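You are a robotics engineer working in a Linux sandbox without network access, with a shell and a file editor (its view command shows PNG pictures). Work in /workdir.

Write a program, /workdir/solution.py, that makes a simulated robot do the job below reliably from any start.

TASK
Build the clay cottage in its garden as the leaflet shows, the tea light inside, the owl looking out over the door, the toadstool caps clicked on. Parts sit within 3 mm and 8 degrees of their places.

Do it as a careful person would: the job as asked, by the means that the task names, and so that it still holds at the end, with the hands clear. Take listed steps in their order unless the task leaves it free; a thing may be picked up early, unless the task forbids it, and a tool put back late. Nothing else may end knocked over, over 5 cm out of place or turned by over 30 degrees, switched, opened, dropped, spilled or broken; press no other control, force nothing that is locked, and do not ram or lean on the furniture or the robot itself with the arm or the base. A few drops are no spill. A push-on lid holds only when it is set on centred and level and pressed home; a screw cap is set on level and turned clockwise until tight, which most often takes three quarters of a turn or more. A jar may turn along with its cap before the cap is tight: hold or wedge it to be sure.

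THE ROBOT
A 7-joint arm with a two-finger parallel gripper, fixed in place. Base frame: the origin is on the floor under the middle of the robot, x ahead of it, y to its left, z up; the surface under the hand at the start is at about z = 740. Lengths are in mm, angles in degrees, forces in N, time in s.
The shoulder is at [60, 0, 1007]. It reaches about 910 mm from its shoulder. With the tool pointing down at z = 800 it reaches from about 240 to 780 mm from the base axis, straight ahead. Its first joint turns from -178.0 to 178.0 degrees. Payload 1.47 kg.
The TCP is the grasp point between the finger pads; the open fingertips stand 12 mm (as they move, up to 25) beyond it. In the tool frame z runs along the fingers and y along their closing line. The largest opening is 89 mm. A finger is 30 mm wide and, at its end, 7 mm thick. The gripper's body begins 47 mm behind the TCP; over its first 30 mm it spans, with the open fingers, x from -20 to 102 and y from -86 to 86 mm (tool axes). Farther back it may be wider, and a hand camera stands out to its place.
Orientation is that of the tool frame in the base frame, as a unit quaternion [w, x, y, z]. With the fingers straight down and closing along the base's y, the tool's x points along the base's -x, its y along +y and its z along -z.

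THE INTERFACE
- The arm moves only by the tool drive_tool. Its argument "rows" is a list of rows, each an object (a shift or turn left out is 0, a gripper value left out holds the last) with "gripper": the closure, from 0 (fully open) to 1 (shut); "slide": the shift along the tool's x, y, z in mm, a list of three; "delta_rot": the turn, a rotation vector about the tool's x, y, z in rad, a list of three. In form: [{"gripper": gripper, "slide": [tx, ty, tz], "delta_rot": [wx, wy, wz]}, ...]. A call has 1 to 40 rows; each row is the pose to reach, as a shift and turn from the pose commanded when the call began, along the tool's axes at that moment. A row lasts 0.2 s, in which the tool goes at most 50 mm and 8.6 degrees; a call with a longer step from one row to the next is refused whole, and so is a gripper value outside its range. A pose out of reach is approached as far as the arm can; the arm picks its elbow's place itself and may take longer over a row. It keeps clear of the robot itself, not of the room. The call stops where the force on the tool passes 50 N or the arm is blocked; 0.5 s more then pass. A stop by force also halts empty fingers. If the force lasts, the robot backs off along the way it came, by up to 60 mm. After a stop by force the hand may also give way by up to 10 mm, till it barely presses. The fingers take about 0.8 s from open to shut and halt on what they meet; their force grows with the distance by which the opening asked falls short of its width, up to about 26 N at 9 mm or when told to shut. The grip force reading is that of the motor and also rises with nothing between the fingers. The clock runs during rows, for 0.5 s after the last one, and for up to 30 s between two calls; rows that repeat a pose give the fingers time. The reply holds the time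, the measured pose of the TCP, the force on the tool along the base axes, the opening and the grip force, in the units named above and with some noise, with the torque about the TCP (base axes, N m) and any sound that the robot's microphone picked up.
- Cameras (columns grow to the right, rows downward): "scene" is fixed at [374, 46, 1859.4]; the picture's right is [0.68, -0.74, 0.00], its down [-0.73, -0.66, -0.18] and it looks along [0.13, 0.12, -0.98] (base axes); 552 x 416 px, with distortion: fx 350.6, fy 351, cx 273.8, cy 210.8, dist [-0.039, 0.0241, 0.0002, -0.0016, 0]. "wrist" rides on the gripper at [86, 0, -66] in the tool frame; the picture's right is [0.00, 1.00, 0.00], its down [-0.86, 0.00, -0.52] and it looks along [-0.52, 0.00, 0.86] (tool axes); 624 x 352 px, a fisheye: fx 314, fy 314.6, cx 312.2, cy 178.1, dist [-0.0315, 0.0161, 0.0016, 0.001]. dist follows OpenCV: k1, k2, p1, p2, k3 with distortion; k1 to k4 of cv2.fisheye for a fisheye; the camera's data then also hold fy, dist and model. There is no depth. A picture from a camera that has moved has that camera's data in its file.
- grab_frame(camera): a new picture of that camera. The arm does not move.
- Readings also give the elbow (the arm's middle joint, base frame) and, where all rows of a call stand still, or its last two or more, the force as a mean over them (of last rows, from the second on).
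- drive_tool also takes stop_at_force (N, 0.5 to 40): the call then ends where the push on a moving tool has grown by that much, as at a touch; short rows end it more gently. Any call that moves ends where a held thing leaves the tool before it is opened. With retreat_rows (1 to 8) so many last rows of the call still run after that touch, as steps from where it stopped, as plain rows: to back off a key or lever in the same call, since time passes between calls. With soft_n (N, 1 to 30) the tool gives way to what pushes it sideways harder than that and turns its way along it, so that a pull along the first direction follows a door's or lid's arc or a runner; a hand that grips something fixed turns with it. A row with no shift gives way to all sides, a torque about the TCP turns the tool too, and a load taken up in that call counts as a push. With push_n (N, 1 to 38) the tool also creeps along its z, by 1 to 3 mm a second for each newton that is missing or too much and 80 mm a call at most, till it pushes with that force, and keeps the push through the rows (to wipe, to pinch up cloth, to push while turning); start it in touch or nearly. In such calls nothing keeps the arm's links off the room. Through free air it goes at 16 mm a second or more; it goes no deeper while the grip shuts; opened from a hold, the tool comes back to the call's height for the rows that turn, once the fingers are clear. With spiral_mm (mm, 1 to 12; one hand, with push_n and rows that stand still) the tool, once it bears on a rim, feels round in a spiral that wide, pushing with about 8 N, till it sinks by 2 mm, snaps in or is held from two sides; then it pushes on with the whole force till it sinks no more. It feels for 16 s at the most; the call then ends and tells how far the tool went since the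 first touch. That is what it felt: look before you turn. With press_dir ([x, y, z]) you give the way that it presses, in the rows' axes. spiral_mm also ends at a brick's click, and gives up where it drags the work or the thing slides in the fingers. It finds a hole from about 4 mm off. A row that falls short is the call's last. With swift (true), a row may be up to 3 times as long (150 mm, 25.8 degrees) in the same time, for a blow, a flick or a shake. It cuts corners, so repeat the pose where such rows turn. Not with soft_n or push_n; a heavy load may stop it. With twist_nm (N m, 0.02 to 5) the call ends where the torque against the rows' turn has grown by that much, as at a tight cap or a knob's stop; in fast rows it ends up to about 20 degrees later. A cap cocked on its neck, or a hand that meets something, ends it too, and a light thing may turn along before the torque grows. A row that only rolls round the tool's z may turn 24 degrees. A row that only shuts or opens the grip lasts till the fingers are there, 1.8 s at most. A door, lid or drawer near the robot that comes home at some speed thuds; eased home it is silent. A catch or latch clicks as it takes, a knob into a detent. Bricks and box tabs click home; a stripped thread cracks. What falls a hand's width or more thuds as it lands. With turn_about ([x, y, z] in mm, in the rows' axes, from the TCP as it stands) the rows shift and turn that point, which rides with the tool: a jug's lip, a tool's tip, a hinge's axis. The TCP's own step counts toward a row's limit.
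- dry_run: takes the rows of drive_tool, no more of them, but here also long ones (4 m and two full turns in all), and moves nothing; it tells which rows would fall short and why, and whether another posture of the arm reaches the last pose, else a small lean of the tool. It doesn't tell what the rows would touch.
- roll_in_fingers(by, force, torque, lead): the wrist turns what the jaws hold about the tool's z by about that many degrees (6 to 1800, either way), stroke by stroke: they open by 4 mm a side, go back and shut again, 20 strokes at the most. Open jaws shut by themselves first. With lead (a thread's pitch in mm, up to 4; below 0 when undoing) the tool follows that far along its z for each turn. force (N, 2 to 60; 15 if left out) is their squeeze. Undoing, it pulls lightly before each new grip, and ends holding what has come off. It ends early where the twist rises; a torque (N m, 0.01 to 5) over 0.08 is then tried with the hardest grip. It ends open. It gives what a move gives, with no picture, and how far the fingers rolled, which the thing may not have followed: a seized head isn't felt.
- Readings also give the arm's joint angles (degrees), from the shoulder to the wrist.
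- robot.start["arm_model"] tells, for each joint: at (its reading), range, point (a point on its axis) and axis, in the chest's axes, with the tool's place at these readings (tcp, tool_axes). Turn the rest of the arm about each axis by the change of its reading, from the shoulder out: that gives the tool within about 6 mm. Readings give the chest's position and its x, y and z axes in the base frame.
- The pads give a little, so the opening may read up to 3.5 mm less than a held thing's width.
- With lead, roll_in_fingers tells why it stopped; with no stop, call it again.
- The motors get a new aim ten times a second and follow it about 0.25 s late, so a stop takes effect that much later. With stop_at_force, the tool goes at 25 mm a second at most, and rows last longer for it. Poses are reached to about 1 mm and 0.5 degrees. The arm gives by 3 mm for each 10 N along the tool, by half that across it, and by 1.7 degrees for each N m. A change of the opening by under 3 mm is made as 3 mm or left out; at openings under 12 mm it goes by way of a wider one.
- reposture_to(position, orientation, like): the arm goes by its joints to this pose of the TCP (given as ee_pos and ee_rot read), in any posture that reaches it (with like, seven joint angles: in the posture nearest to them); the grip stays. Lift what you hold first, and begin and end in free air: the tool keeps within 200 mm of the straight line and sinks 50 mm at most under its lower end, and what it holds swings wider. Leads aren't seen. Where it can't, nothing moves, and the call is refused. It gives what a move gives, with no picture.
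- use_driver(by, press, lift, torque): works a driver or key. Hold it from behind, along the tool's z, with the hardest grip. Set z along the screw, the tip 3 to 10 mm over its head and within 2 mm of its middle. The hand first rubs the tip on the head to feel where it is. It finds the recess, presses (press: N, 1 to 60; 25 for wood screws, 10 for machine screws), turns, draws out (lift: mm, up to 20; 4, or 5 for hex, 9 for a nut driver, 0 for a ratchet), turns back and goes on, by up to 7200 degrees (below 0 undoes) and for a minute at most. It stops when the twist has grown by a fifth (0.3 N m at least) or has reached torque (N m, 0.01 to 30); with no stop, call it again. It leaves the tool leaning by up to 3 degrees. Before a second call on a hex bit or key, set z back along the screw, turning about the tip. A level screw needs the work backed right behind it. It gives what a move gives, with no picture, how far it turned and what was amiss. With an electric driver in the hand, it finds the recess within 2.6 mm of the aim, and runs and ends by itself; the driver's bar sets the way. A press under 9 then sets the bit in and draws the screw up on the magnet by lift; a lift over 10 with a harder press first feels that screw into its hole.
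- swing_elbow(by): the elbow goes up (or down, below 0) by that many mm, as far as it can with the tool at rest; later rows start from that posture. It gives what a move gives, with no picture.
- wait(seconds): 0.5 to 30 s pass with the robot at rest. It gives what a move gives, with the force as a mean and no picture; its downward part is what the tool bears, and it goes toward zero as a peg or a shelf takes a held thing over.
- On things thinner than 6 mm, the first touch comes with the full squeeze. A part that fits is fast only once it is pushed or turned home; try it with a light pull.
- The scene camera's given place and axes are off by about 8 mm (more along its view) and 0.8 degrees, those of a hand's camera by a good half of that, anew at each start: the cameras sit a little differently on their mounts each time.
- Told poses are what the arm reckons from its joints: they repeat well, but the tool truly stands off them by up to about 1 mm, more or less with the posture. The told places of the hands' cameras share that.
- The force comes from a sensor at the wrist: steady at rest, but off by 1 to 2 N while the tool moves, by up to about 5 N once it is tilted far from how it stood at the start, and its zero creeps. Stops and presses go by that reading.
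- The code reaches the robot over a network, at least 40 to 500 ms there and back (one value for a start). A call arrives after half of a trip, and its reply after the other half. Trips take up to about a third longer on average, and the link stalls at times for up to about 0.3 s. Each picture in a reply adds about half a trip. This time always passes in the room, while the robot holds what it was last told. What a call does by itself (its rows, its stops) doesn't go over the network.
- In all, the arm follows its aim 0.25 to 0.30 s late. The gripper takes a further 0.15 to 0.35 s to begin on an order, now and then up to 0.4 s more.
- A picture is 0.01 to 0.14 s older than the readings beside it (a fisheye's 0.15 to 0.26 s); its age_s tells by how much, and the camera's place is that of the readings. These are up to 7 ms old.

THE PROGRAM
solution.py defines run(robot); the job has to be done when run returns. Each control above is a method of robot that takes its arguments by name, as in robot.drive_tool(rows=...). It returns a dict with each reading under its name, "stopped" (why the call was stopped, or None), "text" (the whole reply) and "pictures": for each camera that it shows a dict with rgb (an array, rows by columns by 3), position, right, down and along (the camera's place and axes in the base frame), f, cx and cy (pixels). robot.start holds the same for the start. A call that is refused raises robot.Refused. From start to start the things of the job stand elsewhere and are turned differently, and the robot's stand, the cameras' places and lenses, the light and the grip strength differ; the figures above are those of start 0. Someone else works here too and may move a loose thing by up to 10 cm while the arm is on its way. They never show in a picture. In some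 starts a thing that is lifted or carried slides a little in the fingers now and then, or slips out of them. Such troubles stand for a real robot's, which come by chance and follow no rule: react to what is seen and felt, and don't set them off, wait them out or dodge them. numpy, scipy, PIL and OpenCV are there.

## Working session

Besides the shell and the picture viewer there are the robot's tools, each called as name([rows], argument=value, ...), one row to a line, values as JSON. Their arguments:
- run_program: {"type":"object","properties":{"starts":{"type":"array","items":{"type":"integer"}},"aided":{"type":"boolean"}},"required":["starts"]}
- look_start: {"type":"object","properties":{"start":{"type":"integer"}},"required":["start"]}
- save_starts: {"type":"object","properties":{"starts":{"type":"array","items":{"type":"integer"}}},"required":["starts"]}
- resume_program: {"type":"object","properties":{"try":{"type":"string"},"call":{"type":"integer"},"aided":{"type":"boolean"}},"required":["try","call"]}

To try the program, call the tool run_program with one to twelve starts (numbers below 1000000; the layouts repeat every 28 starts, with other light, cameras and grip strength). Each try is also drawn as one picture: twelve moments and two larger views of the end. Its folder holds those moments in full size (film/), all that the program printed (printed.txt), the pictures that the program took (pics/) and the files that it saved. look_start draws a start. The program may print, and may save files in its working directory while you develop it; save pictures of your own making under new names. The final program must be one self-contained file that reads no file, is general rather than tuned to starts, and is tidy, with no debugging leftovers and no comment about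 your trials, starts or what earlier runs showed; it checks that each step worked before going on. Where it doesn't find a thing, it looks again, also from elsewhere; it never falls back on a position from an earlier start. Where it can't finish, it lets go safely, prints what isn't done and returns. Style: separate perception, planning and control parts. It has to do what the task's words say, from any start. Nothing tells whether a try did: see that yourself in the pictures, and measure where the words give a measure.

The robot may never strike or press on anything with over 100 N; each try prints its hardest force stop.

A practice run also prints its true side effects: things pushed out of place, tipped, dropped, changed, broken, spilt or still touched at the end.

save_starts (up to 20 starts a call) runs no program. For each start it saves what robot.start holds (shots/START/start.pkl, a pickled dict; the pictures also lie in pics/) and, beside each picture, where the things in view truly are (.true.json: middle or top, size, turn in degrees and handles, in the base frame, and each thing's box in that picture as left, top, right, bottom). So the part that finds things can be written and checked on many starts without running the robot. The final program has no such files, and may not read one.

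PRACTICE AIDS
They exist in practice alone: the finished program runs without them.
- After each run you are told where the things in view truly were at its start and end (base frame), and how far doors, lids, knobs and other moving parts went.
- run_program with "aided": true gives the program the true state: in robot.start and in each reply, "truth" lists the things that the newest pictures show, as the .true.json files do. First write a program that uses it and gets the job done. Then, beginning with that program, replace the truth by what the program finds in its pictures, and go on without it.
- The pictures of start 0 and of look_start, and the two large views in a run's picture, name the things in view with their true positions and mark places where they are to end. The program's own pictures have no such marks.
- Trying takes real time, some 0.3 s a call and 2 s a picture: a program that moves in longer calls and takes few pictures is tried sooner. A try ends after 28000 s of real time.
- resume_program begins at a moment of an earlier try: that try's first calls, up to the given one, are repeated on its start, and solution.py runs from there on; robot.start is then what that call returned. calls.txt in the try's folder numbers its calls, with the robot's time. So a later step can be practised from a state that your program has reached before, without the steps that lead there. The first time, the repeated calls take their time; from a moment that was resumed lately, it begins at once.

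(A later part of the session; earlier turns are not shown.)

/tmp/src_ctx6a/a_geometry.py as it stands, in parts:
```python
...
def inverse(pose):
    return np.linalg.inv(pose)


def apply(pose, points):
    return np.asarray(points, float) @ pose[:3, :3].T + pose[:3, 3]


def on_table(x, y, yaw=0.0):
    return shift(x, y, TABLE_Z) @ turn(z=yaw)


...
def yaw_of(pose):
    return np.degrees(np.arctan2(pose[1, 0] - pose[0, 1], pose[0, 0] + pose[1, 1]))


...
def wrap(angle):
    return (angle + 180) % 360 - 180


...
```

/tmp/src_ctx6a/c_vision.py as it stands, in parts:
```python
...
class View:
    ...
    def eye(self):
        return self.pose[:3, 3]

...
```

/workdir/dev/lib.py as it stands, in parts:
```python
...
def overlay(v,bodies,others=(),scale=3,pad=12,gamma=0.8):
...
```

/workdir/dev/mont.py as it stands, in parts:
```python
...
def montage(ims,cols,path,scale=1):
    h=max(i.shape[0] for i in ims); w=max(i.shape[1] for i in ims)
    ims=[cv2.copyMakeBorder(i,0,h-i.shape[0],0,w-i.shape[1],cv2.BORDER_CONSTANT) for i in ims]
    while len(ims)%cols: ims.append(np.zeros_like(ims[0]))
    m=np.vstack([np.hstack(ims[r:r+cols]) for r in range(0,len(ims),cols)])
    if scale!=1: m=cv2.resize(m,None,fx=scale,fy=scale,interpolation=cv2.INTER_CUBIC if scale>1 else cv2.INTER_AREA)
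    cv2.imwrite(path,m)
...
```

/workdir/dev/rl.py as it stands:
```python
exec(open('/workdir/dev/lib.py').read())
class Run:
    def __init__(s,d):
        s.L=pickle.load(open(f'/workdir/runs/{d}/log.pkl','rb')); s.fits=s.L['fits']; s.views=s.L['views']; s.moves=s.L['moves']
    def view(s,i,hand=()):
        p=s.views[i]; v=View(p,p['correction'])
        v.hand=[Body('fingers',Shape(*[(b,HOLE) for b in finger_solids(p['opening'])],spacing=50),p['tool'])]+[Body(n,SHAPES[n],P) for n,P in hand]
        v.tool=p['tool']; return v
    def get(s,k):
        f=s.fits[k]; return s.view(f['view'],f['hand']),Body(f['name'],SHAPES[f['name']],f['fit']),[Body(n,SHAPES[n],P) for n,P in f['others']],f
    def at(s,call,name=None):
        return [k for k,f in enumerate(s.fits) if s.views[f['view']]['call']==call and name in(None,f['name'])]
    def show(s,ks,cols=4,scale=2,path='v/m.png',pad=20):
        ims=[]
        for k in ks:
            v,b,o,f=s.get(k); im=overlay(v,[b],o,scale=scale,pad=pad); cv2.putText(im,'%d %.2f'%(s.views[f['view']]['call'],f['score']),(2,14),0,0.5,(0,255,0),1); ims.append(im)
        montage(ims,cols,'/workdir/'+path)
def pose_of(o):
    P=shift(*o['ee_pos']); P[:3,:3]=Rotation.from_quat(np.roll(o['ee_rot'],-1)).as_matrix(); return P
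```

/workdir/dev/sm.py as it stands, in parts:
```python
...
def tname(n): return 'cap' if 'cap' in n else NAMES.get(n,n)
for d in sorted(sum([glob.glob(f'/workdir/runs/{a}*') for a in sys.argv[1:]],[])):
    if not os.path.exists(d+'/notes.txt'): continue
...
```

```bash
cd /workdir && python3 - <<'E'
exec(open('/workdir/dev/rl.py').read())
R=Run('026_start141')
for v in R.views:
    if 100<=v['call']<=182:
        print(v['call'],[(t['name'][:9],t['centre'],t['yaw'],t['tilt']) for t in v['truth'] if t['name'] in('window gable','garden plate') or t['name']=='cottage side wall' and t['centre'][1]<450])
for c,n,k,o in R.moves:
    if 113<=c<=133 or 152<=c<=168: print(c,o['time_s'],o['ee_pos'],o['force'],o['torque'],o['opening'],k.get('stop_at_force'),k.get('spiral_mm'),[l for l in o['text'].split('\n') if 'touch' in l or 'felt' in l or 'gave' in l])
ks=R.at(136)+R.at(138)
R.show([k for k in ks if 'gable' in R.fits[k]['name']],scale=3,pad=40)
E
grep -E '^\[13[6-9]\]' runs/026_start141/notes.txt
```

```text
102 [('garden pl', [410.0, 351.0, 780.0], -44.0, 0), ('window ga', [380.0, 633.0, 802.0], -63.0, 0)]
105 [('garden pl', [410.0, 351.0, 780.0], -44.0, 0), ('window ga', [380.0, 633.0, 802.0], -63.0, 0)]
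112 [('garden pl', [410.0, 351.0, 780.0], -44.0, 0), ('window ga', [424.0, 425.0, 825.0], 136.0, 0)]
136 [('garden pl', [410.0, 350.0, 780.0], -44.0, 0), ('window ga', [428.0, 422.0, 805.0], 136.0, 6)]
139 [('garden pl', [410.0, 350.0, 780.0], -44.0, 0), ('window ga', [428.0, 422.0, 805.0], 136.0, 6)]
142 [('garden pl', [410.0, 350.0, 780.0], -44.0, 0), ('window ga', [428.0, 422.0, 805.0], 136.0, 6)]
149 [('garden pl', [410.0, 350.0, 780.0], -44.0, 0), ('cottage s', [367.0, 424.0, 883.0], -134.0, 0), ('window ga', [428.0, 422.0, 805.0], 136.0, 6)]
173 [('garden pl', [411.0, 349.0, 780.0], -43.0, 0), ('cottage s', [367.0, 422.0, 780.0], -133.0, 0), ('window ga', [424.0, 424.0, 800.0], 137.0, 0)]
177 [('garden pl', [411.0, 349.0, 780.0], -43.0, 0), ('cottage s', [367.0, 422.0, 780.0], -133.0, 0), ('window ga', [424.0, 424.0, 800.0], 137.0, 0)]
180 [('garden pl', [411.0, 349.0, 780.0], -43.0, 0), ('cottage s', [367.0, 422.0, 780.0], -133.0, 0), ('window ga', [424.0, 424.0, 800.0], 137.0, 0)]
113 299.2 [423.4, 428.4, 885.4] [-0.2, 0.1, -1.3] [0.0, -0.03, 0.03] 8.8 None None []
114 304.3 [423.3, 428.1, 870.1] [-0.5, 0.1, 0.2] [-0.07, -0.09, 0.02] 8.8 3.0 None []
115 307.4 [422.9, 428.8, 869.4] [0.1, 1.2, -1.5] [0.07, -0.13, 0.01] 8.8 9.0 None []
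116 310.5 [420.9, 425.5, 883.2] [-0.3, 0.1, -1.3] [0.0, -0.03, 0.01] 8.8 None None []
117 315.1 [421.1, 426.2, 870.7] [-0.2, -0.1, -0.1] [-0.01, 0.0, 0.03] 8.8 3.0 None []
118 318.0 [423.0, 428.2, 883.3] [-0.3, 0.1, -1.5] [-0.01, -0.04, 0.02] 8.8 None None []
119 322.8 [423.3, 428.7, 869.9] [-0.3, 0.1, 0.1] [-0.08, -0.1, 0.03] 8.8 3.0 None []
120 325.8 [422.7, 429.4, 868.9] [0.2, 0.7, -0.2] [0.05, -0.1, 0.03] 8.8 9.0 None []
121 343.3 [421.8, 429.1, 865.0] [-0.9, 1.6, 6.0] [-0.13, -0.23, -0.1] 8.8 None 2.5 ['the tool went since the first touch: [-1.5, -0.3, -4.3]']
122 345.1 [422.3, 428.6, 865.3] [0.3, 1.4, -0.1] [0.13, -0.08, 0.06] 8.8 3.0 None []
123 362.6 [420.5, 426.4, 864.5] [-0.9, 5.4, 6.1] [0.24, -0.22, 0.34] 9.2 None 2.5 ['the tool went since the first touch: [-1.3, -2.0, -0.5]']
124 364.6 [420.5, 426.4, 864.4] [0.1, 0.6, 0.7] [0.04, -0.06, 0.09] 9.2 3.0 None []
125 367.0 [422.8, 428.5, 870.8] [-0.4, -0.3, -1.4] [-0.04, 0.03, 0.04] 8.8 None None []
126 370.4 [423.3, 428.6, 864.2] [-0.2, 0.3, 0.2] [-0.03, -0.07, 0.04] 8.8 3.0 None []
127 373.4 [423.9, 428.3, 864.3] [-0.4, 0.5, 0.3] [-0.01, -0.05, 0.03] 9.2 9.0 None []
128 390.9 [422.6, 430.4, 863.8] [-3.4, 0.8, 6.9] [0.04, 0.3, -0.21] 9.2 None 2.5 ['the tool went since the first touch: [-1.4, 1.9, -0.6]']
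129 392.4 [423.2, 429.4, 863.8] [-0.4, 0.7, 0.7] [-0.01, -0.04, 0.03] 8.8 3.0 None []
130 394.9 [425.2, 426.2, 870.2] [0.6, 0.9, -1.4] [0.06, -0.09, 0.0] 8.8 None None []
131 398.2 [423.5, 428.5, 863.8] [0.2, 0.8, 0.4] [0.08, 0.02, 0.03] 8.8 3.0 None []
132 399.8 [423.4, 428.1, 863.7] [0.0, 0.3, 0.3] [-0.04, 0.01, 0.01] 16.4 None None []
133 402.6 [423.3, 427.9, 893.9] [0.0, 0.3, 0.1] [-0.05, 0.0, 0.0] 16.4 None None []
152 453.0 [366.7, 423.0, 878.7] [-0.4, 0.1, 0.6] [-0.08, -0.04, 0.0] 8.8 3.0 None []
153 456.0 [366.3, 423.5, 878.1] [-0.4, 0.0, 1.2] [-0.13, -0.11, -0.01] 8.8 9.0 None []
154 473.6 [363.4, 422.5, 866.5] [-2.1, 1.4, 9.9] [-0.14, -0.33, 0.13] 9.2 None 2.5 ['the tool went since the first touch: [-2.8, -0.8, -11.1]']
155 475.5 [363.1, 422.1, 866.4] [-0.4, -0.2, 1.1] [-0.05, -0.09, 0.04] 9.2 3.0 None []
156 491.3 [360.7, 421.3, 854.6] [0.1, -0.2, -1.4] [-0.09, 0.04, 0.01] 8.8 None 2.5 ['the tool went since the first touch: [-2.5, -1.1, -11.7]']
157 493.4 [360.6, 421.9, 855.1] [-0.5, -0.2, 0.3] [-0.11, -0.07, 0.04] 8.8 3.0 None []
158 499.5 [360.6, 418.7, 826.4] [0.7, -0.1, 2.1] [0.0, 0.07, 0.05] 8.8 None 2.5 ['the tool went since the first touch: [0.1, -3.8, -28.0]']
159 501.5 [360.5, 418.8, 826.4] [0.8, -0.3, 1.0] [-0.06, 0.09, 0.05] 8.8 3.0 None []
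160 508.9 [367.8, 420.8, 898.9] [-0.1, 0.0, -0.2] [-0.01, 0.0, 0.01] 8.8 None None []
161 517.8 [367.8, 421.8, 861.9] [-0.1, 1.3, 0.2] [0.05, -0.01, 0.04] 8.8 3.0 None []
162 520.3 [368.2, 422.1, 854.9] [0.6, 2.2, -0.3] [0.18, -0.11, 0.07] 8.8 3.0 None []
163 525.2 [365.9, 422.6, 899.4] [-0.2, 0.1, -0.3] [-0.02, -0.01, 0.01] 8.8 None None []
164 534.1 [366.8, 422.5, 861.8] [1.0, -0.1, 0.6] [-0.03, -0.1, -0.03] 8.8 3.0 None []
165 538.5 [367.1, 423.4, 847.3] [3.1, 1.2, 0.5] [0.08, -0.18, -0.05] 8.8 3.0 None []
166 541.7 [366.4, 422.9, 845.2] [3.6, 1.5, 0.7] [0.11, -0.27, 0.01] 8.8 9.0 None []
167 552.1 [366.2, 420.8, 823.6] [0.7, 0.5, 0.7] [0.01, -0.07, 0.01] 9.2 None 2.5 ['the tool went since the first touch: [-0.1, -2.3, -21.7]']
168 554.0 [366.4, 420.9, 823.6] [0.1, 0.1, 0.8] [-0.02, -0.02, 0.01] 8.8 3.0 None []
[136]   fit plate [ 0.23  0.03  0.    0.   -0.   -0.07] 0.86 891
[136]   fit window gable [-0.03  0.12  0.   -0.   -0.   -0.09] 0.56 206
[136] == side wall 0.5 w 9 lean 3 tip 0  [0.5, 0.5]
[139]   fit rack [0.15 0.4  0.09 0.01 0.   0.04] 0.64 493
[139]   fit side wall [-0.3  -0.09 -0.    0.    0.    0.  ] 0.92 206
```

View /workdir/v/m.png

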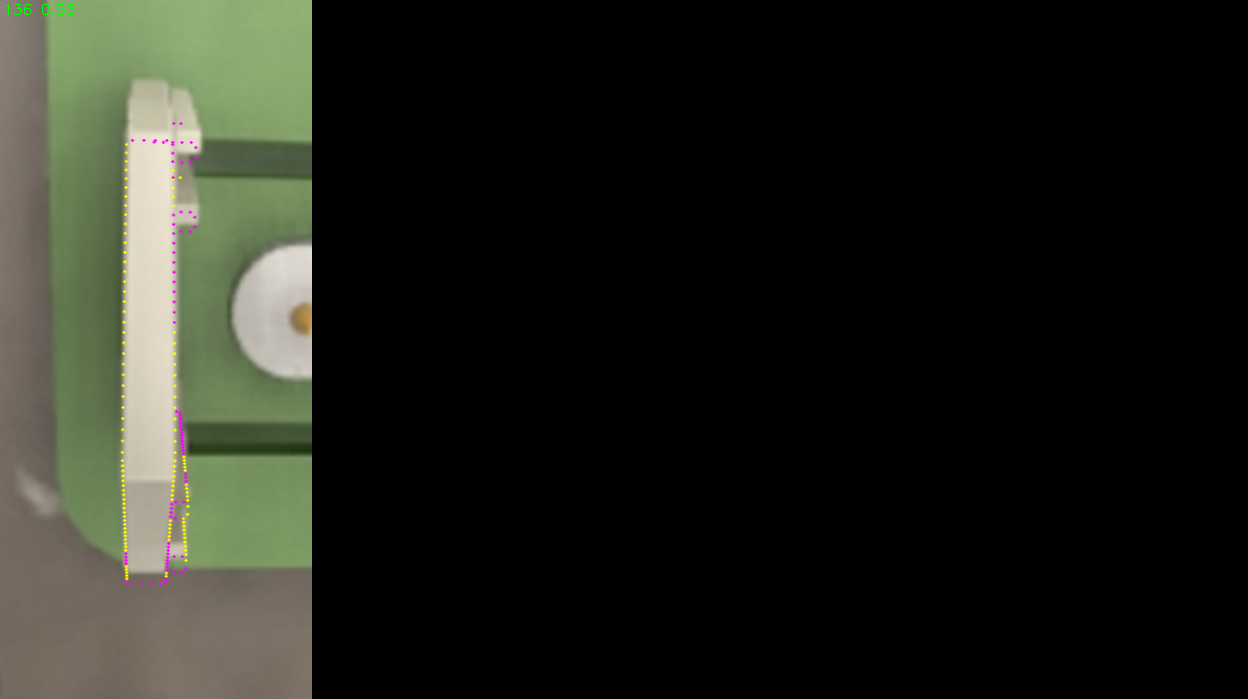

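```bash
cd /workdir && cat > dev/q13.py <<'E'
exec(open('/workdir/dev/rl.py').read())
import os
ims=[]; data=[]
for d in sorted(sum([glob.glob(f'/workdir/runs/{a}*') for a in ('017','018','019','026')],[])):
    R=Run(os.path.basename(d))
    ks=[k for k,f in enumerate(R.fits) if f['name']=='owl' and f['spans'] is not None and f['pose'][2,3]<750 and f['sigmas'][0]==6]
    for k in ks:
        v,b,o,f=R.get(k); T=[t for t in R.views[f['view']]['truth'] if 'owl' in t['name']]
        if not T or f['score']<0.35: continue
        t=T[0]; side=yaw_of(np.eye(4)); e=apply(inverse(b.pose),v.eye); 
        print(d[-3:],'before %.1f after %.1f'%(wrap(yaw_of(f['pose'])-t['yaw']),wrap(yaw_of(b.pose)-t['yaw'])),'score %.2f'%f['score'],'from az %.0f el %.0f d %.0f'%(np.degrees(np.arctan2(e[0],-e[1])),np.degrees(np.arctan2(e[2],np.hypot(*e[:2]))),np.linalg.norm(e)))
        data.append((R.views[f['view']],f,t))
        if len(ims)<18:
            im=overlay(v,[b.at(on_table(*b.pose[:2,3],t['yaw']))],o,scale=4,pad=6); cv2.putText(im,d[-3:],(2,14),0,0.5,(0,255,0),1); ims.append(im)
montage(ims,6,'/workdir/v/m.png')
E
python3 dev/q13.py
```

```text
112 before 2.4 after 1.1 score 0.60 from az 1 el 66 d 173
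113 before 0.4 after 0.8 score 0.57 from az 90 el 67 d 170
114 before 0.7 after 0.4 score 0.65 from az -92 el 66 d 182
115 before 0.3 after -0.5 score 0.62 from az -88 el 68 d 183
116 before -0.3 after -0.3 score 0.59 from az -180 el 72 d 179
117 before -0.4 after 0.4 score 0.65 from az -3 el 58 d 172
118 before 2.9 after 1.7 score 0.60 from az 92 el 80 d 174
121 before -1.5 after 0.7 score 0.55 from az 178 el 52 d 162
124 before -0.4 after -0.0 score 0.62 from az -1 el 59 d 178
126 before 2.3 after 0.1 score 0.55 from az -92 el 67 d 162
127 before 4.1 after -0.2 score 0.62 from az 90 el 66 d 178
128 before -0.9 after 0.3 score 0.58 from az 86 el 67 d 168
129 before -1.7 after 0.4 score 0.57 from az -179 el 66 d 174
130 before 0.3 after 0.7 score 0.57 from az 178 el 65 d 168
131 before 1.7 after -0.4 score 0.59 from az -86 el 69 d 176
132 before 4.3 after -0.7 score 0.56 from az 2 el 66 d 175
133 before -3.6 after -0.6 score 0.58 from az 179 el 68 d 162
135 before -1.3 after 0.3 score 0.57 from az 174 el 68 d 167
136 before 2.8 after -0.3 score 0.57 from az -175 el 68 d 173
137 before 1.5 after -0.2 score 0.58 from az -177 el 65 d 164
138 before -0.3 after 0.7 score 0.67 from az 89 el 66 d 173
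139 before -0.1 after 0.7 score 0.58 from az -93 el 75 d 173
140 before 3.7 after -0.4 score 0.59 from az 96 el 66 d 165
141 before 1.6 after -0.1 score 0.59 from az -175 el 67 d 179
142 before 1.5 after 0.4 score 0.58 from az -175 el 66 d 178
143 before -0.9 after -0.1 score 0.60 from az 180 el 65 d 176
144 before -0.7 after -0.2 score 0.62 from az 176 el 71 d 179
145 before -2.0 after -0.9 score 0.56 from az 174 el 73 d 172
146 before 1.2 after 0.6 score 0.50 from az 177 el 78 d 181
147 before 0.1 after -0.3 score 0.66 from az -92 el 67 d 174
148 before 2.1 after 0.4 score 0.61 from az 94 el 66 d 172
149 before -0.3 after 0.1 score 0.58 from az -179 el 53 d 175
```

View /workdir/v/m.png

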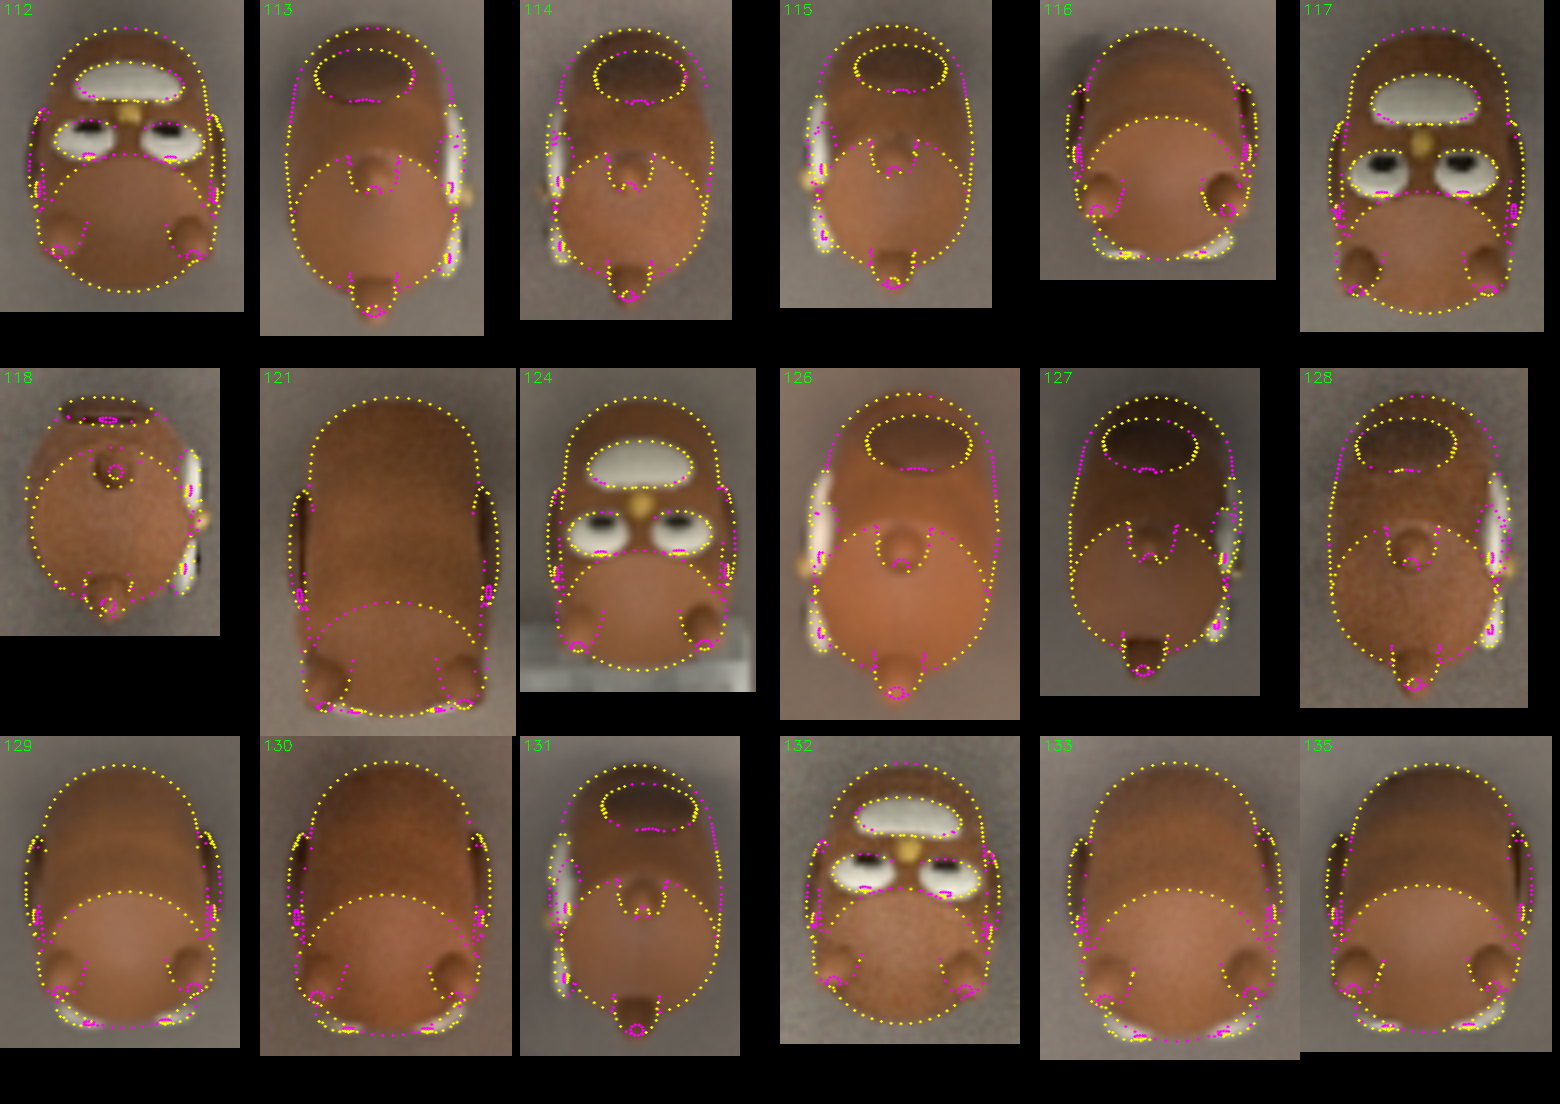

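```bash
cd /workdir && cat > dev/q14.py <<'E'
exec(open('/workdir/dev/rl.py').read())
import os,re
for d in sorted(sum([glob.glob(f'/workdir/runs/{a}*') for a in sys.argv[1:]],[])):
    R=Run(os.path.basename(d)); N=open(d+'/notes.txt').read()
    m=re.findall(r'\[(\d+)\] == owl \S+ w (\S+) lean (\d+)(?:(?!==).)*?gripped (\S+)',N,re.S)
    if not m: continue
    c,w,lean,op=m[-1]; out=[]; done=0
    for v in R.views:
        if v['call']>int(c):
            T=[t for t in v['truth'] if 'owl' in t['name']]; P=[t for t in v['truth'] if 'plate' in t['name']]
            if T and P and T[0]['centre'][2]>850 and len(out)<3: out.append((T[0]['centre'][2],wrap(T[0]['yaw']-P[0]['yaw']),T[0]['tilt']))
    print(d[-3:],w,lean,op,out)
E
python3 dev/q14.py 017 018 019 026
```

```text
112 24 0 23.7 [(916.0, 179.0, 0), (894.0, 179.0, 0), (894.0, 179.0, 0)]
113 21.4 0 21.6 [(915.0, 179.0, 0), (894.0, 179.0, 0), (894.0, 179.0, 0)]
114 21.4 0 21.6 [(915.0, -180.0, 0), (894.0, -180.0, 0), (894.0, -180.0, 0)]
115 21.4 0 21.6 [(915.0, 1.0, 0), (894.0, 1.0, 0), (894.0, 1.0, 0)]
116 24 8 23.9 [(916.0, 0.0, 0), (894.0, 0.0, 0), (894.0, 0.0, 0)]
117 24 8 24.1 [(915.0, -180.0, 0), (894.0, -180.0, 0), (894.0, -180.0, 0)]
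118 21.4 16 21.6 [(915.0, 178.0, 0), (894.0, 178.0, 0), (894.0, 178.0, 0)]
121 24 16 24.1 [(921.0, -1.0, 0), (894.0, -1.0, 0), (894.0, -1.0, 0)]
124 24 8 23.9 [(922.0, 0.0, 0), (894.0, 0.0, 0), (894.0, 0.0, 0)]
126 21.4 0 21.7 [(921.0, -1.0, 0), (894.0, -1.0, 0), (894.0, -1.0, 0)]
127 21.4 0 21.6 [(922.0, 5.0, 0), (894.0, 3.0, 0), (894.0, 3.0, 0)]
128 21.4 0 21.6 [(921.0, -1.0, 1), (894.0, -1.0, 0), (894.0, -1.0, 0)]
129 24 0 23.6 [(921.0, 0.0, 0), (894.0, 0.0, 0), (894.0, 0.0, 0)]
130 24 0 23.6 [(921.0, 0.0, 0), (894.0, 0.0, 0), (894.0, 0.0, 0)]
131 21.4 3 21.6 [(921.0, 0.0, 0), (894.0, 0.0, 0), (894.0, 0.0, 0)]
132 24 0 23.7 [(922.0, 1.0, 0), (894.0, 1.0, 0), (894.0, 1.0, 0)]
133 24 0 23.5 [(921.0, 0.0, 0), (894.0, 1.0, 0), (894.0, 1.0, 0)]
135 24 0 23.7 [(921.0, 1.0, 0), (894.0, 0.0, 0), (894.0, 0.0, 0)]
136 24 0 23.5 [(921.0, 1.0, 0), (894.0, 1.0, 0), (894.0, 1.0, 0)]
137 24 0 23.7 [(921.0, -1.0, 0), (894.0, -1.0, 0), (894.0, -1.0, 0)]
138 21.4 0 21.5 [(921.0, -1.0, 0), (894.0, -1.0, 0), (894.0, -1.0, 0)]
139 21.4 8 21.6 [(921.0, 1.0, 0), (894.0, 1.0, 0), (894.0, 1.0, 0)]
140 21.4 0 21.7 [(921.0, 0.0, 0), (894.0, 0.0, 0), (894.0, 0.0, 0)]
141 24 0 23.6 [(921.0, 0.0, 0), (894.0, 0.0, 0), (894.0, 0.0, 0)]
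142 24 0 23.6 [(921.0, -1.0, 0), (894.0, 0.0, 0), (894.0, 0.0, 0)]
143 24 0 23.5 [(920.0, 1.0, 0), (894.0, 1.0, 0), (894.0, 1.0, 0)]
144 24 8 24.0 [(922.0, 3.0, 4), (894.0, 3.0, 0), (894.0, 3.0, 0)]
145 24 8 24.2 [(921.0, 2.0, 0), (894.0, 2.0, 0), (894.0, 2.0, 0)]
146 24 16 23.9 [(921.0, -1.0, 0), (894.0, -1.0, 0), (894.0, -1.0, 0)]
147 21.4 0 21.6 [(920.0, 0.0, 0), (894.0, 0.0, 0), (894.0, 0.0, 0)]
148 21.4 0 21.6 [(921.0, -6.0, 0), (894.0, -6.0, 0), (894.0, -6.0, 0)]
149 24 16 24.0 [(922.0, 1.0, 3), (894.0, 1.0, 0), (894.0, 1.0, 0)]
```

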